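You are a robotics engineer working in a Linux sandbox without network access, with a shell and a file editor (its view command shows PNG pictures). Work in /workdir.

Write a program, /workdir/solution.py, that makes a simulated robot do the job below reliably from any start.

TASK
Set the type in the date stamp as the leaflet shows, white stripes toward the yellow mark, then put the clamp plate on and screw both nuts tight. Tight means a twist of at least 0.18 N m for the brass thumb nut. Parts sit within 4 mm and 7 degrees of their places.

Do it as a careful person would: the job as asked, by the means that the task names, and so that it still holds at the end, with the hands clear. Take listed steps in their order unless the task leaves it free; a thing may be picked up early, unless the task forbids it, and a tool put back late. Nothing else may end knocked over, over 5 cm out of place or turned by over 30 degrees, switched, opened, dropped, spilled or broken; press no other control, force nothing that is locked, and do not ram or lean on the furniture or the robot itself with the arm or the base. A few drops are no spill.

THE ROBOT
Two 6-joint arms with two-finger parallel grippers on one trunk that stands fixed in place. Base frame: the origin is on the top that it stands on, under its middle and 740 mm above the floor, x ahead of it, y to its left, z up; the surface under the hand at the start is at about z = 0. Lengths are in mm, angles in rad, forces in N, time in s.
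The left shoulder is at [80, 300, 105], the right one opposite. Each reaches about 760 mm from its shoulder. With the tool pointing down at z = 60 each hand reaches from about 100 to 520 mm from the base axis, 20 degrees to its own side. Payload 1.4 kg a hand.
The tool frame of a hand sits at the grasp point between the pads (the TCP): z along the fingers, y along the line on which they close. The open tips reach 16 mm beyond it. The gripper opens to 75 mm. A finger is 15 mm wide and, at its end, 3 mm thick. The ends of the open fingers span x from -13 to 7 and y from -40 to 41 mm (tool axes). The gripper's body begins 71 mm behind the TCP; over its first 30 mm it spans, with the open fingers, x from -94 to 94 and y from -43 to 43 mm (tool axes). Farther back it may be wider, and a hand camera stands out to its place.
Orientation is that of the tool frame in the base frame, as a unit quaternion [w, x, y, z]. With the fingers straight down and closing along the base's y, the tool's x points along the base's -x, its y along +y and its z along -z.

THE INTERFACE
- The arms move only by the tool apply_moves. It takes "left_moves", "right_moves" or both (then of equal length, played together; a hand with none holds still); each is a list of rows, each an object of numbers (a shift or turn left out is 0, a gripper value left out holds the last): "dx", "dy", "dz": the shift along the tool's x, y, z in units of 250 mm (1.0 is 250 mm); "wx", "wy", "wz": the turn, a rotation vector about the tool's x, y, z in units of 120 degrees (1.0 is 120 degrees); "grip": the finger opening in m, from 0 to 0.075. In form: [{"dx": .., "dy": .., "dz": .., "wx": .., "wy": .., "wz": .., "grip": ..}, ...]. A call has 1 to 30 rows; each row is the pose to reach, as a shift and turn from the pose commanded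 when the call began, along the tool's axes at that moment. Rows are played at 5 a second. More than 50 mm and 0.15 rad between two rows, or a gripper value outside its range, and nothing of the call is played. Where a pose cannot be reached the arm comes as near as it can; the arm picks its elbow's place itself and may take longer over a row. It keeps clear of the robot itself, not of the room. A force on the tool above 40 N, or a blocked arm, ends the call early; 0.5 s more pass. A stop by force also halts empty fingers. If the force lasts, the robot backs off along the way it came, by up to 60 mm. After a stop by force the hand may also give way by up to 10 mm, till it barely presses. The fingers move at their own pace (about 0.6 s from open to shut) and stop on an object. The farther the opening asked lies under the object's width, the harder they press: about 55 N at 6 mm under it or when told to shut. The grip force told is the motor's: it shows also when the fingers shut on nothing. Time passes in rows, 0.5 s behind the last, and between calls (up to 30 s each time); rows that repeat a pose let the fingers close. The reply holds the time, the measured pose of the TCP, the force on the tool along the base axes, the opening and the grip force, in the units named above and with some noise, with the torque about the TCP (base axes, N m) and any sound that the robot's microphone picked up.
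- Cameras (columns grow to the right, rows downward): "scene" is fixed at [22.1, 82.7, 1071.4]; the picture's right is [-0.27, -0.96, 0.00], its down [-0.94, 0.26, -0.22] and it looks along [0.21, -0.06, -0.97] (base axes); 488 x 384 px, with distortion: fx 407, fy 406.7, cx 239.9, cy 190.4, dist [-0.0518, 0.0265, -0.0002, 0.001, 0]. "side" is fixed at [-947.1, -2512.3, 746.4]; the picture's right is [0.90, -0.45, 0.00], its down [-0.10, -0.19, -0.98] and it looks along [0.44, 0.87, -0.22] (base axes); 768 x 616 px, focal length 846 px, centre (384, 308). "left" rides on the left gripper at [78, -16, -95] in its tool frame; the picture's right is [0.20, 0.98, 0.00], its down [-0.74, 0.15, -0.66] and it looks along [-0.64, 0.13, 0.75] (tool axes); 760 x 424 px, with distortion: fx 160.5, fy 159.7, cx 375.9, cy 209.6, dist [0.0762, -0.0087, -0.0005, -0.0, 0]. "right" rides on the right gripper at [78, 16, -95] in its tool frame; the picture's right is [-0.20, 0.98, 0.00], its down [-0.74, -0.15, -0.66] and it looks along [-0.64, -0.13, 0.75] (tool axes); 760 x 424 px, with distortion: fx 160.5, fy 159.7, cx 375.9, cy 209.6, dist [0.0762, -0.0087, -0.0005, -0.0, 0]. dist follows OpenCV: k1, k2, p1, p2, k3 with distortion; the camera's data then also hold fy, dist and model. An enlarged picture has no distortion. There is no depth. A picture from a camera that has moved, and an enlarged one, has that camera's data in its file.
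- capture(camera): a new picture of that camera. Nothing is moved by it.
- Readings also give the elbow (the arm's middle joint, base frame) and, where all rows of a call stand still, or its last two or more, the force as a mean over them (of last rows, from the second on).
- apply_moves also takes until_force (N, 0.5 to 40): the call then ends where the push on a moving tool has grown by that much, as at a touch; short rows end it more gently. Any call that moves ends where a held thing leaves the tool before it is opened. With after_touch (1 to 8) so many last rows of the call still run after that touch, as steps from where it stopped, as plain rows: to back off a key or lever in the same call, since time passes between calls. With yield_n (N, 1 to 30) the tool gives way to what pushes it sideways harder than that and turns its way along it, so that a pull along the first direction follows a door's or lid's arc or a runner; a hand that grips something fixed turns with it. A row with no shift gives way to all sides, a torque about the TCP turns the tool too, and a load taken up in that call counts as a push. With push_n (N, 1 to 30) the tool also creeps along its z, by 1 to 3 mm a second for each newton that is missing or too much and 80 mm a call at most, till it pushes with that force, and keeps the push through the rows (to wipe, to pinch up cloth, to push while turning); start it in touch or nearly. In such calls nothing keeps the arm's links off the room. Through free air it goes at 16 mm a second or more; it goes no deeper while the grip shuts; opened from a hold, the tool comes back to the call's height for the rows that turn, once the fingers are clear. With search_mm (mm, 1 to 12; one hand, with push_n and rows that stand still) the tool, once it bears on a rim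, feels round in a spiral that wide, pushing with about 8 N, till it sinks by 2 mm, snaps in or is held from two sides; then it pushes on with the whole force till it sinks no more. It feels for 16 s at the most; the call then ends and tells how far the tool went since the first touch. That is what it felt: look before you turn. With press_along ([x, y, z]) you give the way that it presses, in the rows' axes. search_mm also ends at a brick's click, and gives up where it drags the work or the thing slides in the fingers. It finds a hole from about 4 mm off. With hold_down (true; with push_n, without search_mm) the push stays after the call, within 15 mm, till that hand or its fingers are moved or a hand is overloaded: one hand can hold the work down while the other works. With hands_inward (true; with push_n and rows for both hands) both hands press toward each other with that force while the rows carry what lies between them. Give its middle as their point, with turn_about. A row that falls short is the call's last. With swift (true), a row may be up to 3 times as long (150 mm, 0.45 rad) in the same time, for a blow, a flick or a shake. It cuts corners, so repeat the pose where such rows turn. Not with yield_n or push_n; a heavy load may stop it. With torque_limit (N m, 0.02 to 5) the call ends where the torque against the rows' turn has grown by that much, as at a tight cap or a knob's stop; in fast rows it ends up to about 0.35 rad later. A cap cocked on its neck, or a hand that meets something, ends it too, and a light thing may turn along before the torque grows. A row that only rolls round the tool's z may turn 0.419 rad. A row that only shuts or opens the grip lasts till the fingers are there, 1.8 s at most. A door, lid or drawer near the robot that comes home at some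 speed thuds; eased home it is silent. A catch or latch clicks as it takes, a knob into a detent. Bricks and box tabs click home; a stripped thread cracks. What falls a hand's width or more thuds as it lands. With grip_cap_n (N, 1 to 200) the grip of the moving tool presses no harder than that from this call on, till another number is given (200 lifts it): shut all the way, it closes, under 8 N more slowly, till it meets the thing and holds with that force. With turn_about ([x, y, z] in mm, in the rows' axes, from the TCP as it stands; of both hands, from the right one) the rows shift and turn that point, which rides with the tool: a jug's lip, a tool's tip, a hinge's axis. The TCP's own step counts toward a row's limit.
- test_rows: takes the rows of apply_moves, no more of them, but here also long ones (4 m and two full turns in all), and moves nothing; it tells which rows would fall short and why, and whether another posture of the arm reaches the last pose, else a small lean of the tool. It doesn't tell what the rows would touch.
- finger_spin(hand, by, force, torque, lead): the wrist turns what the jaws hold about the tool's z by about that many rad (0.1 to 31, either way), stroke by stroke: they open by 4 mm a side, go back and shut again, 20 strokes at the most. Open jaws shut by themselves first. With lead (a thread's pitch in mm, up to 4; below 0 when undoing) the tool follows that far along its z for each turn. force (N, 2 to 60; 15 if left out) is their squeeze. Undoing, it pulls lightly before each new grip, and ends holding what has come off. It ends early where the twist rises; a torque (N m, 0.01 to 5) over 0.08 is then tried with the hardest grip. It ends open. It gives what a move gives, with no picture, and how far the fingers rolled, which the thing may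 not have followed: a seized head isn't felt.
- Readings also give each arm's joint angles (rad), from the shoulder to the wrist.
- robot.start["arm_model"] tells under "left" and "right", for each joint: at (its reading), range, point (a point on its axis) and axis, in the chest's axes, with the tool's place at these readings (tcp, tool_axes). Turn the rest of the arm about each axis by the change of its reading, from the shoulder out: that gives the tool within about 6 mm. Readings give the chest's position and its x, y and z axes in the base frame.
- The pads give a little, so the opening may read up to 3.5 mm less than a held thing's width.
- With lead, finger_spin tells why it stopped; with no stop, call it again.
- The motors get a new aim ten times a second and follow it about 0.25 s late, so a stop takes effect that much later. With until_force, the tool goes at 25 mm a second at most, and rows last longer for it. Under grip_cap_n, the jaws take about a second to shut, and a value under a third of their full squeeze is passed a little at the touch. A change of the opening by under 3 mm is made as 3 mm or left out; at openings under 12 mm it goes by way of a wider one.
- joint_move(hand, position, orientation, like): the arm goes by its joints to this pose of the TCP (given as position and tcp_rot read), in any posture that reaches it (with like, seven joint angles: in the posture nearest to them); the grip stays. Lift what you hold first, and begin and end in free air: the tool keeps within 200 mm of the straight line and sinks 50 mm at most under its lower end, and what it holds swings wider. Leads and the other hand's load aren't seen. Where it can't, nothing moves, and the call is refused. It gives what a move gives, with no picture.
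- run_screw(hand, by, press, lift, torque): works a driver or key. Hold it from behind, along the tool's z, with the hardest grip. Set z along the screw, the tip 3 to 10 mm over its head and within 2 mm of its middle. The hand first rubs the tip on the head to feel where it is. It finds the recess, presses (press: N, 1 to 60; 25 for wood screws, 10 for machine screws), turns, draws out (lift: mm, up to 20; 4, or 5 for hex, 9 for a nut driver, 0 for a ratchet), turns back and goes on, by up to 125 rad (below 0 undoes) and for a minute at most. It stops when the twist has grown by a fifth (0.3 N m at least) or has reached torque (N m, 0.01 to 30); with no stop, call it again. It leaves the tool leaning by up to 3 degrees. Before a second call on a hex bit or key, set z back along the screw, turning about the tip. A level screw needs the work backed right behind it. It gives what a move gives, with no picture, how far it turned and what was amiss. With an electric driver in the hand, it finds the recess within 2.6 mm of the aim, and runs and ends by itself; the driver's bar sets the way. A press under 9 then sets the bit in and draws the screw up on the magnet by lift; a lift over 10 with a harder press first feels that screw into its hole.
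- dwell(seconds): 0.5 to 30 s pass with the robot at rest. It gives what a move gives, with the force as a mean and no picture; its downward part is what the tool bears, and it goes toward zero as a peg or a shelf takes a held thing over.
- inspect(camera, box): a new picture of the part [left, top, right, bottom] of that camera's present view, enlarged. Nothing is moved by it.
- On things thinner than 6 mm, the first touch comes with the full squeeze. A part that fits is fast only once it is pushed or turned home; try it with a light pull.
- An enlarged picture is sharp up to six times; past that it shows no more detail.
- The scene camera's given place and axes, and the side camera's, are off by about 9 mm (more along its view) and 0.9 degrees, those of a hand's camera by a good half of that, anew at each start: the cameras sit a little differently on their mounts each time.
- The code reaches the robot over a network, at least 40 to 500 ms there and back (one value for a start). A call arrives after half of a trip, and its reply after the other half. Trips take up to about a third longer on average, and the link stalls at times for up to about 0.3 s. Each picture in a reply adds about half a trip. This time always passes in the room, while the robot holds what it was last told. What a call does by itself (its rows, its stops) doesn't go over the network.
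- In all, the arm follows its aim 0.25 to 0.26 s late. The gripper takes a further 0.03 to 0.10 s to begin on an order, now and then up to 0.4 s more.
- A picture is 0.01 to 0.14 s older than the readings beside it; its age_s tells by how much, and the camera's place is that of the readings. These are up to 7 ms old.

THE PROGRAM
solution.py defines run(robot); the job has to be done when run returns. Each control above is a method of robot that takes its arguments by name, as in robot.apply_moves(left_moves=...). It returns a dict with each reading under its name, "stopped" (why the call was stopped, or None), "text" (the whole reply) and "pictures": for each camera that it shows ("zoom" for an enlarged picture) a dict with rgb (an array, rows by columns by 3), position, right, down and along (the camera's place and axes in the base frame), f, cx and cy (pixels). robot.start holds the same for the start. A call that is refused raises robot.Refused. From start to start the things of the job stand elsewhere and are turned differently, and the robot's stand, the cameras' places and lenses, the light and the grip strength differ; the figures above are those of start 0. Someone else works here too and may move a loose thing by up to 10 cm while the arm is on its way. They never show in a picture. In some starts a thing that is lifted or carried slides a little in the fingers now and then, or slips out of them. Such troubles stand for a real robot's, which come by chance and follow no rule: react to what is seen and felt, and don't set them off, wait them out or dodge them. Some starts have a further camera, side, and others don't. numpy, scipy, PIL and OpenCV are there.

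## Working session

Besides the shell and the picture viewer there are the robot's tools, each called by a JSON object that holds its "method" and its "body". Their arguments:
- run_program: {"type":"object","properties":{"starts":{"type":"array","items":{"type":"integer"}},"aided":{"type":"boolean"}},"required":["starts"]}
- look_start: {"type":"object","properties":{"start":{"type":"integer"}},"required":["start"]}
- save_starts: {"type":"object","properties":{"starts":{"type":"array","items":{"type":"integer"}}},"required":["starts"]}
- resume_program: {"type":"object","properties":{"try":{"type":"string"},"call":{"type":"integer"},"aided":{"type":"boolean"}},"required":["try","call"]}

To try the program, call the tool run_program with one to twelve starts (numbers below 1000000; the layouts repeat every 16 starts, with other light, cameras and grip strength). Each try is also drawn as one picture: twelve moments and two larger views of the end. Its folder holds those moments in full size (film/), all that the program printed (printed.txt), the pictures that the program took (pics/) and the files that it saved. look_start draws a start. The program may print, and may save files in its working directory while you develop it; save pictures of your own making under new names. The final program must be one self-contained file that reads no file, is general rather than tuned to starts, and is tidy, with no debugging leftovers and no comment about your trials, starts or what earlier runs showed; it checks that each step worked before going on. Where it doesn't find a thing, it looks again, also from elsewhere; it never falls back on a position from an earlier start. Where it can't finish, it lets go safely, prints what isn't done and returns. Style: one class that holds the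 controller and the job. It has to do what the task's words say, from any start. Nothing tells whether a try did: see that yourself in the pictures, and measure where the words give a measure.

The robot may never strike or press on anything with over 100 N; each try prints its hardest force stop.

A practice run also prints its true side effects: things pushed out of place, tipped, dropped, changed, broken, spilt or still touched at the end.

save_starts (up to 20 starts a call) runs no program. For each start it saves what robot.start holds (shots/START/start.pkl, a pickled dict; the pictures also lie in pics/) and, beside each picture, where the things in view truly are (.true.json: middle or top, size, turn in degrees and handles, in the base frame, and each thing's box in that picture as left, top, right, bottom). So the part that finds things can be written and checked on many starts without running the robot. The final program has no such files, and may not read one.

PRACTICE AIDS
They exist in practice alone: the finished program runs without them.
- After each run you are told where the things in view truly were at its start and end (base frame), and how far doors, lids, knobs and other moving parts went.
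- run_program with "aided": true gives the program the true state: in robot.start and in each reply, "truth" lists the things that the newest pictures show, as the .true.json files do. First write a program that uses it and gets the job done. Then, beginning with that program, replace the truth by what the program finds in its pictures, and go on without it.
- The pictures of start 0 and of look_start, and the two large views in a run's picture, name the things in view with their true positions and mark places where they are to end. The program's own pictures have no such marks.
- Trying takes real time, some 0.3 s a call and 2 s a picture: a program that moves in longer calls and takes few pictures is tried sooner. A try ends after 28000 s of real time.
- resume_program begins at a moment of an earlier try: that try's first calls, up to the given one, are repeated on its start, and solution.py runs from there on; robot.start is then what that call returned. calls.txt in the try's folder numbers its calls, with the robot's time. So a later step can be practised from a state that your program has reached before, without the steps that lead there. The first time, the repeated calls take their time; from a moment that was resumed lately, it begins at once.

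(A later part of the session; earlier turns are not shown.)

```bash
cd /workdir && ls && wc -l src/*.py && diff -r snap/src_046 src | head -400
```

```text
__pycache__
build.py
ck.py
d1.txt
d2.txt
d3.txt
dev.py
dry.py
dry2.py
dryall.sh
e1.py
e2.py
e3.py
e4.py
e5.py
ev.py
hooks
kin1.py
lagdata.py
lay.py
m1.py
m2.py
m3.py
mont.py
off.py
pics
pv.py
rep.py
replay.py
rf.py
runs
shots
sn.py
snap
solution.py
src
start0
t1.py
t10.py
t11.py
t12.py
t13.py
t14.py
t15.py
t16.py
t17.py
t18.py
t19.py
t2.py
t20.py
t21.py
t22.py
t23.py
t24.py
t25.py
t26.py
t27.py
t28.py
t29.py
t3.py
t30.py
t31.py
t32.py
t33.py
t34.py
t35.py
t36.py
t37.py
t38.py
t39.py
t4.py
t40.py
t41.py
t42.py
t43.py
t44.py
t45.py
t46.py
t47.py
t48.py
t49.py
t5.py
t50.py
t51.py
t52.py
t53.py
t54.py
t6.py
t7.py
t8.py
t9.py
tb.sh
tips.py
tr.sh
v
   367 src/a_math.py
   711 src/b_see.py
   411 src/c_move.py
   690 src/d_job.py
   112 src/z_debug.py
  2291 total
diff -r snap/src_046/a_math.py src/a_math.py
197a198,200
> # A part that was dropped may lie on other things: heights and slopes to try, and the added doubt.
> PERCHES = [(0, 0), (32, 0), (50, 0), (12, 0), (28, -0.2), (28, 0.2)]
> PERCH_DOUBT = np.array([6, 6, 10, 0.1, 0.1, 0.03])
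247c250
<                   grasps=[], rests=[SAME], twins=SAME[None], mark=None, guesses=[SAME])
---
>                   grasps=[], rests=[SAME], twins=SAME[None], mark=None, guesses=[SAME], hollows=[])
250c253
< def make_grasps(closing, width, point, pinch, leans):
---
> def make_grasps(closing, width, point, pinch, leans, cost=0.0):
253c256
<                    @ pose(-np.array(pinch)), width=width)
---
>                    @ pose(-np.array(pinch)), width=width, cost=cost)
267c270
<     shape.grasps += make_grasps((0, np.pi), 18, (0, 0, 5), (-5, 0, 8), from_below)
---
>     shape.grasps += make_grasps((0, np.pi), 18, (0, 0, 5), (-5, 0, 8), from_below, 0.2)
269c272
<                                 leans + from_below)
---
>                                 leans + from_below, 0.2)
303a307,309
>     for x in (-60, -30, 30, 60):    # for where its middle is hemmed in
>         shape.grasps += make_grasps([0], 58, (x, 0, 1.5), (0, 0, 16), (0, 15), abs(x) / 20)
>     shape.hollows = box((-50, 0, 50), ROWS.values(), [1])
diff -r snap/src_046/b_see.py src/b_see.py
431a432,440
>     def perched(self, part, place):
>         """Whether a part that may have fallen would be so near other things as to lie on them."""
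>         points = carry(place, part.shape.point[::3])
>         return part.upset and self.room(points, np.zeros(len(points)), [part]) < 12
> 
>     def fallen(self, colour):
>         return any(part.upset and part.parent is None and part.shape.colour == colour
>                    for part in self.parts)
> 
440,442c449,451
<             for rest in shape.rests:
<                 places = spins(48) @ rest
<                 height = carry(rest, [shape.centre])[0, 2]
---
>             for (floor, _), rest in itertools.product(PERCHES[:1 + 2 * part.upset], shape.rests):
>                 places = pose(floor * Z) @ spins(48) @ rest
>                 height = carry(places[0], [shape.centre])[0, 2]
453c462,463
<                 result.append((misfit[best] + 0.8 * (rest[2, 2] < 0.9), part, places[best]))
---
>                 if floor == 0 or self.perched(part, places[best]):
>                     result.append((misfit[best] + 0.8 * (rest[2, 2] < 0.9), part, places[best]))
461c471,472
<         deviations = [error, error, 0.5, 0.01, 0.01, error / part.shape.radius]
---
>         deviations = (PERCH_DOUBT * self.perched(part, place)
>                       + (error, error, 0.5, 0.01, 0.01, error / part.shape.radius))
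482c493,494
<             self.attach(part, None, place @ twin, (40, 40, 0.4, 0.004, 0.004, 0.3))
---
>             deviations = PERCH_DOUBT * self.perched(part, place) + (40, 40, 0.4, 0.004, 0.004, 0.3)
>             self.attach(part, None, place @ twin, deviations)
495c507,508
<         points = np.array([self.ground(view, pixel, 6) for pixel in rim])
---
>         height = 55 if self.fallen(colour) else 6
>         points = np.array([self.ground(view, pixel, height) for pixel in rim])
582a596,609
>     def confirm(self, name, part, place):
>         """Fit the holder or the plate about where its template matched."""
>         view = self.photo(name, carry(place, part.shape.corners), 25)
>         eye = self.where(view.camera)[:3, 3]
>         trials = []
>         for height, slope in PERCHES:
>             guess = pose((eye - place[:3, 3]) * height / eye[2]) @ place @ pose(turn=slope * Y)
>             perched = self.perched(part, guess)
>             fit = self.try_guess(part, view, guess, 4) if perched or height == 0 else None
>             if self.convincing(fit) and fit.share > 0.45 and fit.support > 0.72 + 0.06 * perched:
>                 trials.append((guess, fit))
>         if trials:
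>             self.accept_guess(part, view, *max(trials, key=lambda trial: trial[1].support))
> 
594,597c621
<                         close = self.photo(name, carry(place, part.shape.corners), 25)
<                         fit = self.try_guess(part, close, place, 4)
<                         if self.convincing(fit) and fit.share > 0.45 and fit.support > 0.72:
<                             self.accept_guess(part, close, place, fit)
---
>                         self.confirm(name, part, place)
611c635
<             alike += [self.holder] * (colour == "brass")
---
>             alike += [self.holder] * (colour == "brass" and not self.fallen(colour))
diff -r snap/src_046/c_move.py src/c_move.py
300c300
<         costs += 0.2 * (widths > widths[0])
---
>         costs += [grasp.cost for grasp in grasps]
367c367
<                 hold = Record(tool=inv(part.local), width=part.parent.gap)
---
>                 hold = Record(tool=inv(part.local), width=part.parent.gap, cost=0)
diff -r snap/src_046/d_job.py src/d_job.py
83a84,85
>             if part.parent is None and self.perched(part, self.where(part)):
>                 self.visit(self.arms, [part])
134a137,138
>         if part is self.plate:    # it is thin, so the fingertips go right down to the table
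>             target = pose(-1.5 * Z) @ target
200c204
<             hold = Record(tool=inv(part.local), width=arm.gap)
---
>             hold = Record(tool=inv(part.local), width=arm.gap, cost=0)
217c221
<         """Costs and poses for shut fingers that move a part this way, from behind or by its top."""
---
>         """Costs and poses for shut fingers that move a part this way: from behind, or from above."""
219,220c223,224
<         centre = carry(place, [part.shape.centre])[0]
<         behind = centre * (1, 1, 0) + way * (((corners - centre) @ way).min() - 5)
---
>         centre = carry(place, [part.shape.centre])[0] * (1, 1, 0)
>         behind = centre + way * (((corners - centre) @ way).min() - 5)
223c227
<             height = 3 + 10 * np.cos(lean) + 3 * abs(np.sin(lean))
---
>             height = max(corners[:, 2].min(), 0) + 3 + 10 * np.cos(lean) + 3 * abs(np.sin(lean))
226,228c230,236
<         top = pose(centre * (1, 1, 2) - 4 * Z)    # the last resort: it may slip or topple
<         for spin, lean in itertools.product(spins(12), np.radians([0, -25])):
<             options.append((6 + lean ** 2, top @ spin @ DOWN @ pose(turn=lean * Y) @ pose(-16 * Z)))
---
>         if len(part.shape.hollows):
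>             cost, spots = 0.5, carry(place, part.shape.hollows)
>         else:    # the last resort: dragged by its top, it may slip or topple
>             cost, spots = 6, [centre + (corners[:, 2].max() - 4) * Z]
>         for spot, spin, lean in itertools.product(spots, spins(12), np.radians([0, -25])):
>             tool = pose(spot) @ spin @ DOWN @ pose(turn=lean * Y) @ pose(-16 * Z)
>             options.append((cost + lean ** 2, tool))
232a241
>         points = carry(place, part.shape.point[::4])
234,235c243,245
<             points = carry(place, part.shape.point[::4]) + np.outer((0.3, 0.65, 1), shift)[:, None]
<             if self.room(points, np.zeros(points.shape[1]), [part]).min() < 2:
---
>             path = points + np.outer((0, 0.3, 0.65, 1), shift)[:, None]
>             room = self.room(path, np.zeros(len(points)), [part])
>             if room.min() < min(room[0] - 0.5, 2):
```

```bash
cd /workdir && cat src/d_job.py
```

```text
    # --------------------------------------------------------------------------- surveying

    def missing(self):
        return [part for part in self.parts if not part.known]

    def search(self):
        """Look for the missing parts from above and from the hands, moving the arms in between."""
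        swings = [(), (0, 0), (1.1, -0.5), (-0.5, 1.1)]
        for attempt in range(32):
            if attempt < len(swings) or attempt % 4 == 0:
                scatter = self.random.uniform(-0.8, 1.3, 2)
                for arm, swing in zip(self.arms, swings[attempt] if attempt < 4 else scatter):
                    self.park(arm, swing)
                names = ["scene"] + [arm.name for arm in self.arms] * (attempt > 1)
            else:
                names = [self.roam(self.arms[attempt % 2])]
            for name in names:
                self.discover(name)
                if not self.missing():
                    return
        raise LookupError("not found: " + ", ".join(part.name for part in self.missing()))

    def roam(self, arm):
        """Point a hand's camera at some stretch of the table; gives the camera's name."""
        spots = self.random.uniform((0, -350, 0), (550, 350, 0), (12, 3))
        probes = [Record(parent=None, local=pose(spot), shape=self.nuts[0].shape)
                  for spot in spots + arm.base[:3, 3] * (1, 1, 0)]
        try:
            self.travel(arm, self.viewpoint([arm], probes, np.ones(len(probes))).posture)
        except RuntimeError:
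            self.recover(arm)
        return arm.name

    def unread(self, parts):
        """The parts of which it isn't known yet which way their mark faces."""
        return [part for part in parts
                if part.shape.mark and part.facing < (2 if part is self.holder else 1)]

    def visit(self, arms, parts, gap=None, count=4):
        """Look at some parts from the side with a hand's camera, the unread ones above all.

        With a gap, the camera is checked on the fingertips first; tells whether those showed.
        """
        unread = self.unread(parts)
        weights = np.array([1 if part in unread else 0.25 for part in parts])
        stand = self.viewpoint(arms, parts, weights)
        self.travel(stand.arm, stand.posture, gap)
        checked = gap is not None and self.find_fingertips(stand.arm)
        if gap is not None:
            self.register(stand.arm.name)
        chosen = [part for k, part in enumerate(stand.parts) if part in unread or k < count]
        for part in sorted(chosen, key=lambda part: part.shape.radius > 50):
            self.look(stand.arm.name, part)
        return checked

    def calibrate(self, arm):
        """Learn how a hand's camera sits and how its joints read, from a few looks round."""
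        gaps = [75, 20]
        for _ in range(5):
            if gaps and self.visit([arm], self.loose(), gaps[0]):
                gaps.pop(0)
        self.park(arm)

    def survey(self):
        """Find everything, and learn the errors of cameras and joints from several views."""
        if self.find_leaflet(self.photo("scene")) < 0.68:
            for arm in self.arms:
                self.regain(arm)
                self.follow(arm, [FOLDED - 0.8 * arm.side * np.eye(6)[0]])
            self.find_leaflet(self.photo("scene"))
        self.map_room()
        self.search()
        self.map_room()
        for arm in self.arms:
            self.calibrate(arm)
        self.map_room()

    def locate(self, part):
        """Make sure that it is known where all parts are, and how this one and the holder face."""
        for attempt in range(7):
            if self.missing():
                self.search()
            if part.parent is None and self.perched(part, self.where(part)):
                self.visit(self.arms, [part])
            unread = self.unread([part, self.holder])
            if not unread:
                return
            self.visit(self.arms, self.unread(self.loose()) if attempt == 0 else unread, count=0)
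            if attempt % 3 == 2:
                for lost in self.unread([part, self.holder]):
                    lost.known = False
        raise RuntimeError(f"can't tell which way the {unread[0].name} faces")

    # --------------------------------------------------------------------------- handling

    def approach(self, part, grasp, gap):
        """Bring the open hand to where it stands back from a part, and follow the part by sight."""
        arm, back = grasp.arm, pose(-42 * Z)
        for _ in range(3):
            self.travel(arm, self.reach(arm, self.where(part) @ grasp.tool @ back), gap)
            offset = between(self.where(arm), self.sight(arm, part) @ grasp.tool @ back)
            if norm(offset[3:]) > 0.5 or norm(offset[:3]) > 25:
                raise RuntimeError(f"the {part.name} has been moved")
            if norm(offset[:2]) < 6 and norm(offset[3:]) < 0.1:
                break

    def sight(self, arm, part):
        """A part's pose after one more look at it."""
        if not self.look(arm.name, part):
            part.known = False
            raise RuntimeError(f"the {part.name} isn't where it was")
        if self.unread([part]):
            raise RuntimeError(f"the {part.name} has been moved")
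        return self.where(part)

    def pick(self, part, grasp):
        """Take a part with the planned grasp and lift it."""
        arm, target = grasp.arm, self.where(part) @ grasp.tool
        part.failures.append((arm.name, target))
        goal = self.reach(arm, target)
        gaps = grasp.width + np.array([16, 12, 8])
        rooms = [self.clearance(arm, goal, gap, [part], alone=True) for gap in gaps]
        gap = gaps[np.argmax(np.minimum(rooms, min(max(rooms), 1) - 1e-3))]
        if self.where(self.partner(arm))[2, 3] < 130:
            self.park(self.partner(arm))
        self.make_way(arm, [goal])
        self.approach(part, grasp, gap)
        self.glide(arm, self.where(part) @ grasp.tool @ pose(-27 * Z), pace=8)
        target = self.sight(arm, part) @ grasp.tool
        if norm(between(self.where(arm), target)[:2]) > 12:
            raise RuntimeError(f"the {part.name} has been moved")
        if self.clearance(arm, self.reach(arm, target), gap - 2, [part]) < -2:
            raise RuntimeError(f"there is no room to take the {part.name}")
        self.settle(arm, target @ pose(-26 * Z), (gap - grasp.width) / 6)
        self.glide(arm, target @ pose(-9 * Z), pace=14)
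        if part is self.plate:    # it is thin, so the fingertips go right down to the table
            target = pose(-1.5 * Z) @ target
        self.glide(arm, target, pace=5)
        self.settle(arm, target, 2.5)
        self.grip(arm, 0)
        if not -4.5 < arm.gap - grasp.width < 2.5:
            self.grip(arm, gap)
            self.loosen(part, (4, 4, 0, 0, 0, 0.2))
            part.upset = True
            raise RuntimeError(f"the {part.name} wasn't gripped as planned")
        self.take_hold(arm, part)
        self.glide(arm, pose(6 * Z) @ target @ pose(-2 * Z), pace=5, free=False)
        self.glide(arm, pose(4 * Z) @ target @ pose(-38 * Z), pace=16)
        self.check_hold(arm)
        part.failures.pop()

    def take_hold(self, arm, part):
        """The pads centre what they grip and turn it square to the closing line."""
        local = inv(self.where(arm)) @ self.where(part)
        closing = local[1, :3]
        axis = unit(closing * (1, 1, 0)) if part in self.nuts else np.rint(closing)
        centre = carry(local, [part.shape.centre])[0] * (1, 0, 1)
        squaring = pose(centre, np.cross(local[:3, :3] @ axis, Y)) @ pose(-local[:3, 3])
        place = self.where(arm) @ squaring @ local @ pose(-part.shape.centre)
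        self.attach(part, arm, place, (1.5, 0.5, 1.5, 0.01, 0.03, 0.01))
        arm.held, arm.width, arm.doubts = part, arm.gap, 0

    def check_hold(self, arm):
        """See how the part sits in the fingers now: it may have slid."""
        part = arm.held
        if arm.gap > arm.width - 4:
            view = self.close_up(arm.name, part)
            for slide in (0.5, 4):
                self.loosen(part, slide * np.array([1, 0.1, 1, 0.003, 0.03, 0.003]))
                if self.track(part, view):
                    arm.doubts = 0
                    return
        arm.doubts += 1
        raise RuntimeError(f"the {part.name} isn't in the fingers as it should be")

    def release(self, arm, parent, place, deviations, gap):
        self.attach(arm.held, parent, place, deviations)
        arm.held = None
        self.grip(arm, gap)

    def set_down(self, arm, place, check=True):
        """Put the held part on the table."""
        part = arm.held
        part.failures.append((arm.name, place @ inv(part.local)))
        self.travel(arm, self.reach(arm, pose(4 * Z) @ place @ inv(part.local) @ pose(-38 * Z)))
        if check:
            self.check_hold(arm)
        target = place @ inv(part.local)
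        self.glide(arm, pose(3 * Z) @ target @ pose(-5 * Z), pace=14)
        self.glide(arm, pose(-0.7 * Z) @ target, pace=4, free=False)
        self.release(arm, None, place, (2, 2, 0.4, 0.004, 0.004, 0.04), arm.width + 13)
        self.glide(arm, target @ pose(-42 * Z), pace=14)
        part.failures.pop()

    def lay_aside(self, arm):
        """Put the held part on a free stretch of the table, upright or else as it is held."""
        part = arm.held
        tilted = self.where(part).copy()
        tilted[:3, 3] = 0
        tilted[2, 3] = part.shape.rounding - carry(tilted, part.shape.corners)[:, 2].min()
        for rest in (SAME, tilted, pose(12 * Z) @ tilted):
            places = self.relay_places(part, [rest])
            hold = Record(tool=inv(part.local), width=arm.gap, cost=0)
            costs, twins = self.grasp_costs(arm, part, places, [hold])
            if np.isfinite(costs).any():
                best = costs.argmin()
                self.set_down(arm, places[best] @ part.shape.twins[twins[best, 0]], check=False)
                self.lose(part)
                return
        raise RuntimeError(f"there is no place to put the {part.name} down")

    def lose(self, part):
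        """Note that a part has to be searched for, and may have tumbled."""
        part.known, part.parent, part.upset = False, None, True
        if part is self.plate:
            part.shape = plate_shape()

    @staticmethod
    def shoving_tools(part, place, way):
        """Costs and poses for shut fingers that move a part this way: from behind, or from above."""
        corners = carry(place, part.shape.corners)
        centre = carry(place, [part.shape.centre])[0] * (1, 1, 0)
        behind = centre + way * (((corners - centre) @ way).min() - 5)
        options = []
        for lean in np.radians([0, 25, -25, 40, -40, 50, -50, 56, -56, 61, -61]):
            height = max(corners[:, 2].min(), 0) + 3 + 10 * np.cos(lean) + 3 * abs(np.sin(lean))
            options.append((lean ** 2, pose(behind + height * Z, np.arctan2(way[1], way[0]) * Z)
                            @ pose(turn=(np.pi + lean) * X) @ pose((-5, 0, -6))))
        if len(part.shape.hollows):
            cost, spots = 0.5, carry(place, part.shape.hollows)
        else:    # the last resort: dragged by its top, it may slip or topple
            cost, spots = 6, [centre + (corners[:, 2].max() - 4) * Z]
        for spot, spin, lean in itertools.product(spots, spins(12), np.radians([0, -25])):
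            tool = pose(spot) @ spin @ DOWN @ pose(turn=lean * Y) @ pose(-16 * Z)
            options.append((cost + lean ** 2, tool))
        return map(np.array, zip(*options))

    def shoves(self, part, place):
        """The shoves that the arms can give a part at this place."""
        points = carry(place, part.shape.point[::4])
        for shift in np.vstack([ring(distance, 0, 32) for distance in (40, 70, 100)]):
            path = points + np.outer((0, 0.3, 0.65, 1), shift)[:, None]
            room = self.room(path, np.zeros(len(points)), [part])
            if room.min() < min(room[0] - 0.5, 2):
                continue
            costs, tools = self.shoving_tools(part, place, unit(shift))
            stroke = shift + 6 * unit(shift)    # the fingers begin a little behind the part
            stages = [tools @ pose(-42 * Z), *(pose(k * stroke) @ tools for k in (0, 0.5, 1))]
            for arm in self.arms:
                postures = arm_joints(arm.base, np.array(stages))
                fit = self.leeway(arm, postures).min(0) > 0.05
                if fit.any():
                    room = self.clearance(arm, postures[:, fit], 0, [part], alone=True)
                    fit[fit] = room.min(0) > 1.5
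                if fit.any():
                    best = np.where(fit, costs, np.inf).argmin()
                    yield Record(cost=1 + costs[best] + norm(shift) / 200, arm=arm,
                                 tool=tools[best], shift=shift, stroke=stroke)

    def plan_shove(self, part):
        """The first of the shoves that bring a part to where it can be gripped."""
        def promise(end):
            return end.cost + max(self.remoteness(end.place[:3, 3]) - 620, 0) / 30

        ends, best = [Record(cost=0, place=self.where(part), first=None)], Record(cost=np.inf)
        for _ in range(12):
            start = min(ends, key=promise)
            for shove in self.shoves(part, start.place):
                end = Record(cost=start.cost + shove.cost, place=pose(shove.shift) @ start.place,
                             first=start.first or shove)
                ends.append(end)
                if end.cost < best.cost:    # best if it also does where the shove falls short
                    places = np.array([end.place, pose(-14 * unit(shove.shift)) @ end.place])
                    full, short = np.min([self.grasp_costs(arm, part, places, part.shape.grasps)[0]
                                          for arm in self.arms], (0, 2))
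                    cost = end.cost + full + 3 * (short == np.inf)
                    if cost < best.cost:
                        best = Record(cost=cost, first=end.first)
            ends = [end for end in ends if promise(end) + 2.5 < best.cost
                    and norm((end.place - start.place)[:3, 3]) > 30]
            if not ends:
                break
        if best.cost == np.inf:
            raise RuntimeError(f"no way to handle the {part.name} was found")
        return best.first

    def shove(self, part):
        """Where no grasp is to be had, move a part over the table to a better place."""
        shove, place = self.plan_shove(part), self.where(part)
        arm = shove.arm
        self.make_way(arm, [self.reach(arm, pose(shove.stroke) @ shove.tool)])
        self.travel(arm, self.reach(arm, shove.tool @ pose(-42 * Z)), 0)
        tool = pose((self.sight(arm, part) - place)[:3, 3]) @ shove.tool
        self.settle(arm, tool @ pose(-36 * Z), 1.5)
        self.glide(arm, tool @ pose(-12 * Z), pace=8)
        self.glide(arm, tool, pace=4, free=False)
        part.known = False
< truncated lines 299-379 >
...ate(self, arm, seat):
        """The plate hides the holder, so it comes in from a side that leaves the camera a view."""
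        aside = arm.side * np.sign((seat @ inv(arm.held.local))[1, 1])
        offset = self.hover(arm, seat, [(0, y * aside, 44) for y in (40, -50, 60, -65, 25, -35)])
        self.glide(arm, self.over(arm, seat, y=offset[1] / 5, z=33), pace=8)
        self.look(arm.name, self.holder)
        self.glide(arm, self.over(arm, seat, z=29), pace=3)
        self.settle(arm, self.over(arm, seat, z=29), 0.5)
        sweeps = [(5, 0, 0), (0, 4, 0), (0, 0, 0.025), (9, 0, 0), (0, 7, 0), (13, 0, 0)]
        if not self.lower(arm, seat, (18, 11, -1), sweeps):
            raise RuntimeError("the clamp plate doesn't go down over the type and the studs")
        self.plate.shape = plate_shape(seated=True)
        self.leave_on_holder(arm, seat, 72)

    def stud_costs(self, shift):
        """With the holder shifted: the cost of getting at both studs, and of each hold on it."""
        holder, nut = self.holder, self.nuts[0]
        start = holder.local
        holder.local = pose(shift) @ start
        seats = holder.local @ np.array(nut.places)
        studs = [self.grasp_costs(arm, nut, seats, nut.shape.grasps, seating=True)[0]
                 for arm in self.arms]
        holds = [self.grasp_costs(arm, holder, holder.local[None], holder.shape.grasps)[0][0]
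                 for arm in self.arms]
        foot = carry(holder.local, holder.shape.point * (1, 1, 0.25))
        room = self.room(foot, np.zeros(len(foot)), [holder, self.plate, *self.blocks])
        holder.local = start
        return np.min(studs, (0, 2)).sum(), np.array(holds) + 0.1 * max(15 - room, 0) * any(shift)

    def shift_holder(self):
        """Slide the holder a little way if a stud stands where no hand gets at it from above."""
        holder, self.shift_due = self.holder, False
        shifts = np.vstack([np.zeros(3), ring(22, 0, 12), ring(34, 0, 12)])
        studs, holds = map(np.array, zip(*map(self.stud_costs, shifts)))
        costs = (studs + norm(shifts, axis=1) / 200)[:, None, None] + holds + holds[0]
        if not costs.min() < studs[0] - 0.5:
            return
        best, side, choice = np.unravel_index(costs.argmin(), costs.shape)
        shift, arm, tool = shifts[best], self.arms[side], holder.shape.grasps[choice].tool
        self.make_way(arm, [self.reach(arm, pose(shift) @ holder.local @ tool)])
        self.travel(arm, self.reach(arm, holder.local @ tool @ pose(-42 * Z)), 75)
        self.look_at_holder(arm)
        self.settle(arm, holder.local @ tool @ pose(-36 * Z), 1)
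        self.glide(arm, holder.local @ tool, pace=5)
        self.grip(arm, 0)
        start, gripped = holder.local, self.where(arm)
        self.loosen(holder, (2, 2, 0, 0, 0, 0.03))
        for lead in np.arange(4, norm(shift) + 40, 4):    # the hand takes some of the weight
            aim = pose(lead * unit(shift) + min(lead, 7) * Z) @ gripped
            self.follow(arm, [self.reach(arm, aim)], free=False)
            gone = (self.where(arm) - gripped)[:3, 3] * (1, 1, 0)
            holder.local = pose(gone) @ start
            if (gone - shift) @ unit(shift) > -2:
                break
        self.follow(arm, [self.posture(arm)], free=False)
        self.grip(arm, 75)
        self.rise(arm, 42)
        self.look_at_holder(arm)

    def widest_stroke(self, arms, place, grasps):
        """An arm, and its tool's poses on a nut at this place, that turn the nut far in one go."""
        best = Record(merit=0)
        spare = [self.holder, self.plate, *self.nuts]
        places = np.array([place, pose(36 * Z) @ place])
        for arm, grasp in itertools.product(arms, grasps):
            tools = inv(spins(TURN_STEPS)) @ grasp
            postures = arm_joints(arm.base, places[:, None] @ tools)
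            free = self.leeway(arm, postures) > 0.07
            if free.any():
                room = self.clearance(arm, postures[free], 38, spare, loaded=False, alone=True)
                free[free] = room > 1
            lengths = [np.argmin(np.roll(free[0], -first)) for first in range(TURN_STEPS)] * free[1]
            first = np.argmax(lengths)
            merit = lengths[first] * grasp[2, 2] ** 8
            if merit > best.merit:
                stroke = np.roll(tools, -first, 0)[:lengths[first]]
                best = Record(merit=merit, arm=arm, tools=stroke)
        if best.merit == 0 or len(best.tools) < 5:
            raise RuntimeError("there is no room to turn a nut")
        self.make_way(best.arm, arm_joints(best.arm.base, place @ best.tools[::5]))
        return best.arm, best.tools

    def turn_nut(self, arm, nut, tools, press):
        """One stroke with a light push, in small steps once the nut bears; tells if it is tight."""
        place = self.where(nut) if nut.parent is self.holder else self.where(arm) @ inv(tools[0])
        depths = press + THREAD_PITCH * np.arange(len(tools)) / TURN_STEPS
        sinking = np.array([pose(-depth * Z) for depth in depths])
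        postures = self.subdivide(arm, self.reach(arm, sinking @ place @ tools), 50, 0.045)
        done = 0
        for _ in postures:
            careful = nut.small_steps > 0
            last = min(done + (1 if careful else 42), len(postures) - 1)
            if last == done:
                break
            way = postures[last:done:-3][::-1]
            if self.follow(arm, way, free=False, torque_limit=1 if careful else 0.25):
                gain = arm.twist - np.median(nut.idle_twists)
                if gain > NUT_TWIST:
                    return True
                done, nut.small_steps = last, 8 if gain > 0.15 else nut.small_steps - 1
                if nut.small_steps < 0:
                    nut.idle_twists.append(arm.twist)
            elif careful:
                raise RuntimeError(f"the {arm.name} arm was stopped while turning {nut.name}")
            else:
                done, nut.small_steps = norm(postures - self.posture(arm), axis=1).argmin(), 8
        return False

    def start_nut(self, arm, seat):
        """Set a nut on its stud and give it a first turn; a light pull shows whether it took."""
        nut = arm.held
        place = self.where(self.holder) @ pose(THREAD_LENGTH * Z) @ seat
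        tools = self.widest_stroke([arm], place, [inv(nut.local)])[1]
        seat = seat @ tools[0] @ nut.local
        stud = Record(name="stud", parent=self.holder, local=pose(seat[:3, 3] * (1, 1, 0)),
                      state=None, known=True, shape=stud_shape())
        back = -(seat @ inv(nut.local))[:3, 2]
        offset = self.hover(arm, seat, [44 * back])
        self.loosen(self.holder, (1, 1, 0, 0, 0, 0))
        if not self.look(arm.name, stud):
            raise RuntimeError("the stud isn't where it should be")
        self.glide(arm, self.over(arm, seat, *0.8 * offset), pace=6)
        self.look(arm.name, stud)
        self.glide(arm, self.over(arm, seat, z=13), pace=4)
        self.settle(arm, self.over(arm, seat, z=13), 0.5)
        sweeps = [(0, 4, 0), (4, 0, 0), (0, 7, 0), (7, 0, 0)]
        sunk = self.lower(arm, seat, [THREAD_LENGTH - 1], sweeps)
        nut.idle_twists, nut.small_steps, nut.unseen = [0.1], 0, 0
        try:
            self.turn_nut(arm, nut, tools[:TURN_STEPS // 2 + 1], 1.5)
        except RuntimeError as trouble:
            if not sunk:
                raise
            print(f"The first turn ended early: {trouble}.")
        low = self.where(arm)
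        self.rise(arm, 6)
        if self.where(arm)[2, 3] > low[2, 3] + 3.5:
            raise RuntimeError(f"{nut.name} didn't take the thread")
        self.glide(arm, low, pace=3, free=False)
        self.leave_on_holder(arm, pose((THREAD_LENGTH - 0.5) * Z) @ seat, 38)

    def look_at_nut(self, arm, nut):
        self.loosen(self.holder, (0.7, 0.7, 0, 0, 0, 0.007))
        self.loosen(nut, (0, 0, 0.4, 0, 0, 0))
        nut.unseen = 0 if self.look(arm.name, nut) else nut.unseen + 1
        if nut.unseen > 2:
            self.lose(nut)
        if nut.unseen:
            raise RuntimeError(f"{nut.name} isn't seen on its stud")

    def tighten(self, nut):
        """Turn a nut down stroke by stroke until it bears on the plate with the twist asked."""
        arm, tools = self.widest_stroke(self.arms, self.where(nut),
                                        [pose(Z) @ grasp.tool for grasp in nut.shape.grasps])
        self.travel(arm, self.reach(arm, pose(36 * Z) @ self.where(nut) @ tools[0]), 38)
        self.look_at_holder(arm)
        self.look_at_nut(arm, nut)
        self.glide(arm, self.where(nut) @ tools[0], pace=6)
        for _ in range(8 * TURN_STEPS // (len(tools) - 1)):
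            self.grip(arm, 0)
            if not 22 < arm.gap < 28:
                raise RuntimeError(f"{nut.name} wasn't gripped as planned")
            tight = self.turn_nut(arm, nut, tools, 0.5)
            if tight:    # ease off before letting go
                self.follow(arm, [self.posture(arm)], free=False)
            self.grip(arm, 38)
            self.regain(arm)
            on_nut = inv(self.where(nut)) @ self.where(arm)
            done = np.argmin([norm(between(on_nut, tool)[3:]) for tool in tools])
            nut.local = pose(-THREAD_PITCH * done / TURN_STEPS * Z) @ nut.local
            if tight:
                break
            self.follow(arm, self.reach(arm, self.where(nut) @ tools[done::-1]))
            self.look_at_nut(arm, nut)
        self.rise(arm, 36)
        self.look_at_holder(arm)
        self.look_at_nut(arm, nut)
        if not tight or nut.local[2, 3] > HOLDER_TOP + PLATE_THICKNESS + 2.5:
            raise RuntimeError(f"{nut.name} doesn't come down tight on the plate")
        nut.tight = True

    # ---------------------------------------------------------------------------- the job

    def done(self, part):
        """Whether a part was last seen in its place; a nut also has to be tight."""
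        if part in self.nuts:
            return part.tight
        if not part.known or part.parent is not self.holder:
            return False
        misses = [self.miss(part, part.places[0] @ twin) for twin in part.shape.twins]
        return any(norm(miss[:3]) < 3.3 and norm(miss[3:]) < 0.1 for miss in misses)

    def recover(self, arm):
        """After a mishap: get clear, and find out whether the hand still holds its part."""
        if arm.held is not None and abs(arm.gap - arm.width) > 4:
            self.lose(arm.held)
            arm.held = None
        if arm.held is None and 3 < arm.gap < 66 and self.where(arm)[2, 3] < 85:
            self.grip(arm, arm.gap + 6)
        if self.where(arm)[2, 3] < 85:
            self.rise(arm, 90 - self.where(arm)[2, 3])
        self.regain(arm)

    def advance(self, part):
        """Take the next step that brings a part toward its seat."""
        if part in self.nuts and part.parent is self.holder:
            self.tighten(part)
            return
        self.locate(part)
        if part in self.nuts and self.shift_due:
            self.shift_holder()
        move, arm = self.plan(part), part.parent
        if arm not in self.arms:
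            if move is None:
                self.shove(part)
            else:
                self.pick(part, move)
        elif move is None or arm.doubts > 1:
            self.lay_aside(arm)
        elif not move.seated:
            self.set_down(arm, move.place)
        else:
            part.failures.append((arm.name, self.over(arm, move.place)))
            if part in self.blocks:
                self.insert_block(arm, move.place)
            elif part is self.plate:
                self.fit_plate(arm, move.place)
            else:
                self.start_nut(arm, move.place)

    def install(self, part):
        """Bring a part to its seat on the holder, beginning anew after a mishap."""
        troubles = 0
        for _ in range(24):
            try:
                if troubles:
                    for arm in self.arms:
                        self.recover(arm)
                if self.done(part):
                    return
                self.advance(part)
            except RuntimeError as trouble:
                print(f"Trouble: {trouble}.")
                troubles += 1
                if troubles > 8:
                    break
        raise RuntimeError(f"the {part.name} isn't in its place")

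    def check_type(self):
        """Look the rows over, from up to three sides; a block that isn't there is missing."""
        verdicts = {block.name: None for block in self.blocks}
        for _ in range(3):
            unseen = [block for block in self.blocks if not verdicts[block.name]]
            if not unseen:
                return
            stand = self.viewpoint(self.arms, unseen, np.ones(len(unseen)))
            self.travel(stand.arm, stand.posture)
            if self.follow_holder(stand.arm.name, 0.3):
                view = self.close_up(stand.arm.name, self.holder)
                for block in unseen:
                    verdict = self.fills(block, view)
                    if verdict is not None:
                        verdicts[block.name] = verdict
        for block in self.blocks:
            if verdicts[block.name] is False:
                self.lose(block)

    def set_type(self):
        """Set all blocks, and see that each still stands before the plate covers them."""
        for _ in range(3):
            for block in self.blocks:
                self.install(block)
            try:
                self.check_type()
            except RuntimeError as trouble:
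                print(f"Trouble: {trouble}.")
                for arm in self.arms:
                    self.recover(arm)
            if all(self.done(block) for block in self.blocks):
                return
        raise RuntimeError("the type doesn't stay in its place")

    def withdraw(self, arm):
        """Put down what the hand still holds, and fold the arm away."""
        for _ in range(4):
            try:
                self.recover(arm)
                if arm.held is not None:
                    self.lay_aside(arm)
                self.park(arm)
                return
            except RuntimeError as trouble:
                print(f"Trouble: {trouble}.")
        print(f"The {arm.name} arm isn't folded away.")

    def run(self):
        """Do the job in the leaflet's order; whatever happens, end with the hands clear."""
        try:
            self.survey()
            self.set_type()
            for part in (self.plate, *self.nuts):
                self.install(part)
        except (RuntimeError, LookupError) as trouble:
            print(f"Giving up: {trouble}.")
        for arm in self.arms:
            self.withdraw(arm)
        undone = ", ".join(part.name for part in self.parts[1:] if not self.done(part))
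        print(f"Not done: {undone}." if undone else "The type is set and both nuts are tight.")


def run(robot):
    DateStampJob(robot).run()
```

```bash
cd /workdir && sed -n 284,385p src/d_job.py; cat hooks/h40.py; cat rep.py
```

```text
        if best.cost == np.inf:
            raise RuntimeError(f"no way to handle the {part.name} was found")
        return best.first

    def shove(self, part):
        """Where no grasp is to be had, move a part over the table to a better place."""
        shove, place = self.plan_shove(part), self.where(part)
        arm = shove.arm
        self.make_way(arm, [self.reach(arm, pose(shove.stroke) @ shove.tool)])
        self.travel(arm, self.reach(arm, shove.tool @ pose(-42 * Z)), 0)
        tool = pose((self.sight(arm, part) - place)[:3, 3]) @ shove.tool
        self.settle(arm, tool @ pose(-36 * Z), 1.5)
        self.glide(arm, tool @ pose(-12 * Z), pace=8)
        self.glide(arm, tool, pace=4, free=False)
        part.known = False
        self.glide(arm, pose(shove.stroke) @ tool, pace=5, free=False)
        self.rise(arm, 50)

    # ------------------------------------------------------------------------- assembling

    def look_at_holder(self, arm, insist=True):
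        seen = self.follow_holder(arm.name, 0.3) or self.follow_holder(arm.name, 2)
        if insist and not seen:
            self.holder.known = False
            raise RuntimeError("the holder isn't where it was")
        return seen

    def miss(self, part, seat):
        """How a part lies off its seat: shift and turn along the holder's axes."""
        offset = between(self.where(self.holder) @ seat, self.where(part))
        return np.r_[seat[:3, :3] @ offset[:3], seat[:3, :3] @ offset[3:]]

    def over(self, arm, seat, x=0, y=0, z=0, yaw=0):
        """The tool's pose with the held part that far off its seat, along the holder's axes."""
        place = self.where(self.holder) @ pose((x, y, z)) @ seat @ pose(turn=yaw * Z)
        return place @ inv(arm.held.local)

    def hover(self, arm, seat, offsets):
        """Bring the held part to the first of these offsets from a seat where the holder shows."""
        offsets = np.array([*offsets, (0, 0, 42)])
        postures = [arm_joints(arm.base, self.over(arm, seat, *offset)) for offset in offsets]
        usable = [k for k, posture in enumerate(postures) if self.leeway(arm, posture) > 0.015
                  and self.clearance(arm, posture, arm.gap, alone=True) > -2]
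        for k in usable:
            self.travel(arm, postures[k])
            if self.look_at_holder(arm, insist=k == usable[-1]):
                self.check_hold(arm)
                return offsets[k]
        raise RuntimeError(f"there is no room to bring the {arm.held.name} over its place")

    def lower(self, arm, seat, heights, sweeps):
        """Lower the held part by stages, rubbing it to and fro where it rests on an edge."""
        for height in heights:
            self.glide(arm, self.over(arm, seat, z=height), pace=3, free=False)
            for sweep in [*sweeps, None]:
                miss = self.miss(arm.held, seat)
                if miss[2] < max(height, 0) + 2.2:
                    break
                if sweep is None:
                    return False
                if norm(miss[:2]) > 1.5:
                    self.glide(arm, self.over(arm, seat, *(miss[:3] + 3 * Z)), pace=3, free=False)
                    self.settle(arm, self.over(arm, seat, z=miss[2] + 3))
                x, y, yaw = np.array(sweep) * np.copysign(1, -miss[[0, 1, 5]] @ sweep)
                tools = [self.over(arm, seat, k * x, k * y, height, k * yaw) for k in (0, 1, -1, 0)]
                self.follow(arm, self.reach(arm, np.array(tools)), pace=1.5, free=False)
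        return True

    def leave_on_holder(self, arm, seat, gap):
        """Let the held part go in its seat, and look how it sits there."""
        part = arm.held
        play = ((1, 0.5, 1, 0.02, 0.02, 0.02) if part in self.blocks
                else (0.6, 0.6, 0.4, 0.002, 0.002, 0.005))
        self.release(arm, self.holder, self.where(self.holder) @ seat, play, gap)
        self.rise(arm, 40)
        self.look_at_holder(arm)
        if part is not self.plate:
            self.look(arm.name, part)

    def insert_block(self, arm, seat):
        """Bring a block down beside its neighbour, move it up to it, and lower it into the slot."""
        outward = 7 * np.sign(seat[0, 3] - self.blocks[0].places[0][0, 3])
        depth = HOLDER_TOP - SLOT_FLOOR
        self.hover(arm, seat, [(outward, 0, 44), (outward, 0, 38)])
        self.glide(arm, self.over(arm, seat, x=outward, z=26), pace=8)
        if self.miss(arm.held, seat)[2] < 30:
            self.glide(arm, self.over(arm, seat, z=depth + 3), pace=4)
            self.look_at_holder(arm)
            self.settle(arm, self.over(arm, seat, z=depth + 3))
            self.lower(arm, seat, (depth - 5.5, -1), [(0, 5, 0), (4, 0, 0), (0, 7, 0.04)])
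            if self.miss(arm.held, seat)[2] < depth - 4:    # a finger may rest on the neighbour
                self.leave_on_holder(arm, seat, arm.width + 10)
                return
        raise RuntimeError(f"the {arm.held.name} doesn't go into its slot")

    def fit_plate(self, arm, seat):
        """The plate hides the holder, so it comes in from a side that leaves the camera a view."""
        aside = arm.side * np.sign((seat @ inv(arm.held.local))[1, 1])
        offset = self.hover(arm, seat, [(0, y * aside, 44) for y in (40, -50, 60, -65, 25, -35)])
        self.glide(arm, self.over(arm, seat, y=offset[1] / 5, z=33), pace=8)
        self.look(arm.name, self.holder)
        self.glide(arm, self.over(arm, seat, z=29), pace=3)
def _take(job, part):
    t0 = job.robot.t
    for k in range(9):
        if part.parent in job.arms:
            print('TOOK', part.name, 'tries', k, '%.0f s' % (job.robot.t - t0)); return True
        try:
            for a in job.arms: job.recover(a)
            job.advance(part)
        except RuntimeError as e: print('T', e)
    print('FAILED', part.name); return False


def _drop(job, part, rng, xr, yr, z):
    arm = part.parent
    for _ in range(2000):
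        rel = pose((rng.uniform(-xr, xr), rng.uniform(-yr, yr), z), rng.uniform(-np.pi, np.pi) * Z)
        q = arm_joints(arm.base, job.where(job.holder) @ rel @ inv(part.local))
        if job.leeway(arm, q) > 0.1 and job.clearance(arm, q, 75) > 2: break
    else: print('no drop place'); return
    job.travel(arm, q); job.grip(arm, min(arm.width + 20, 75)); job.lose(part); arm.held = None
    print('DROP', part.name, _p6(rel)); job.rise(arm, 40)


def _HOOK(job):
    rng = np.random.default_rng(_STATE['base'])
    for a in job.arms:
        job.read(a, job.robot.start); a.astray = True; job.regain(a)
    if '136' in _STATE['ck']: job.lose(job.plate)
    for k in range(4):
        if not _take(job, job.plate): return
        _drop(job, job.plate, rng, 140, 60, 62)
    job.install(job.plate)
    for k in range(4):
        if not _take(job, job.nuts[0]): return
        _drop(job, job.nuts[0], rng, 115, 22, 60)
    DateStampJob.set_type = lambda s: None
    job.run()
def edit(f):
    f='/workdir/src/'+f
    def rep(a,b,n=1):
        s=open(f).read(); assert s.count(a)>=1,('missing',a); assert n==0 or s.count(a)==n,('count',s.count(a),a); open(f,'w').write(s.replace(a,b))
    def span(a,b,new):
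        s=open(f).read(); i=s.index(a); k=s.index(b,i) if b else len(s); open(f,'w').write(s[:i]+new+s[k:])
    rep.span=span
    return rep
A,B,C,D,Zz=map(edit,('a_math.py','b_see.py','c_move.py','d_job.py','z_debug.py'))
```

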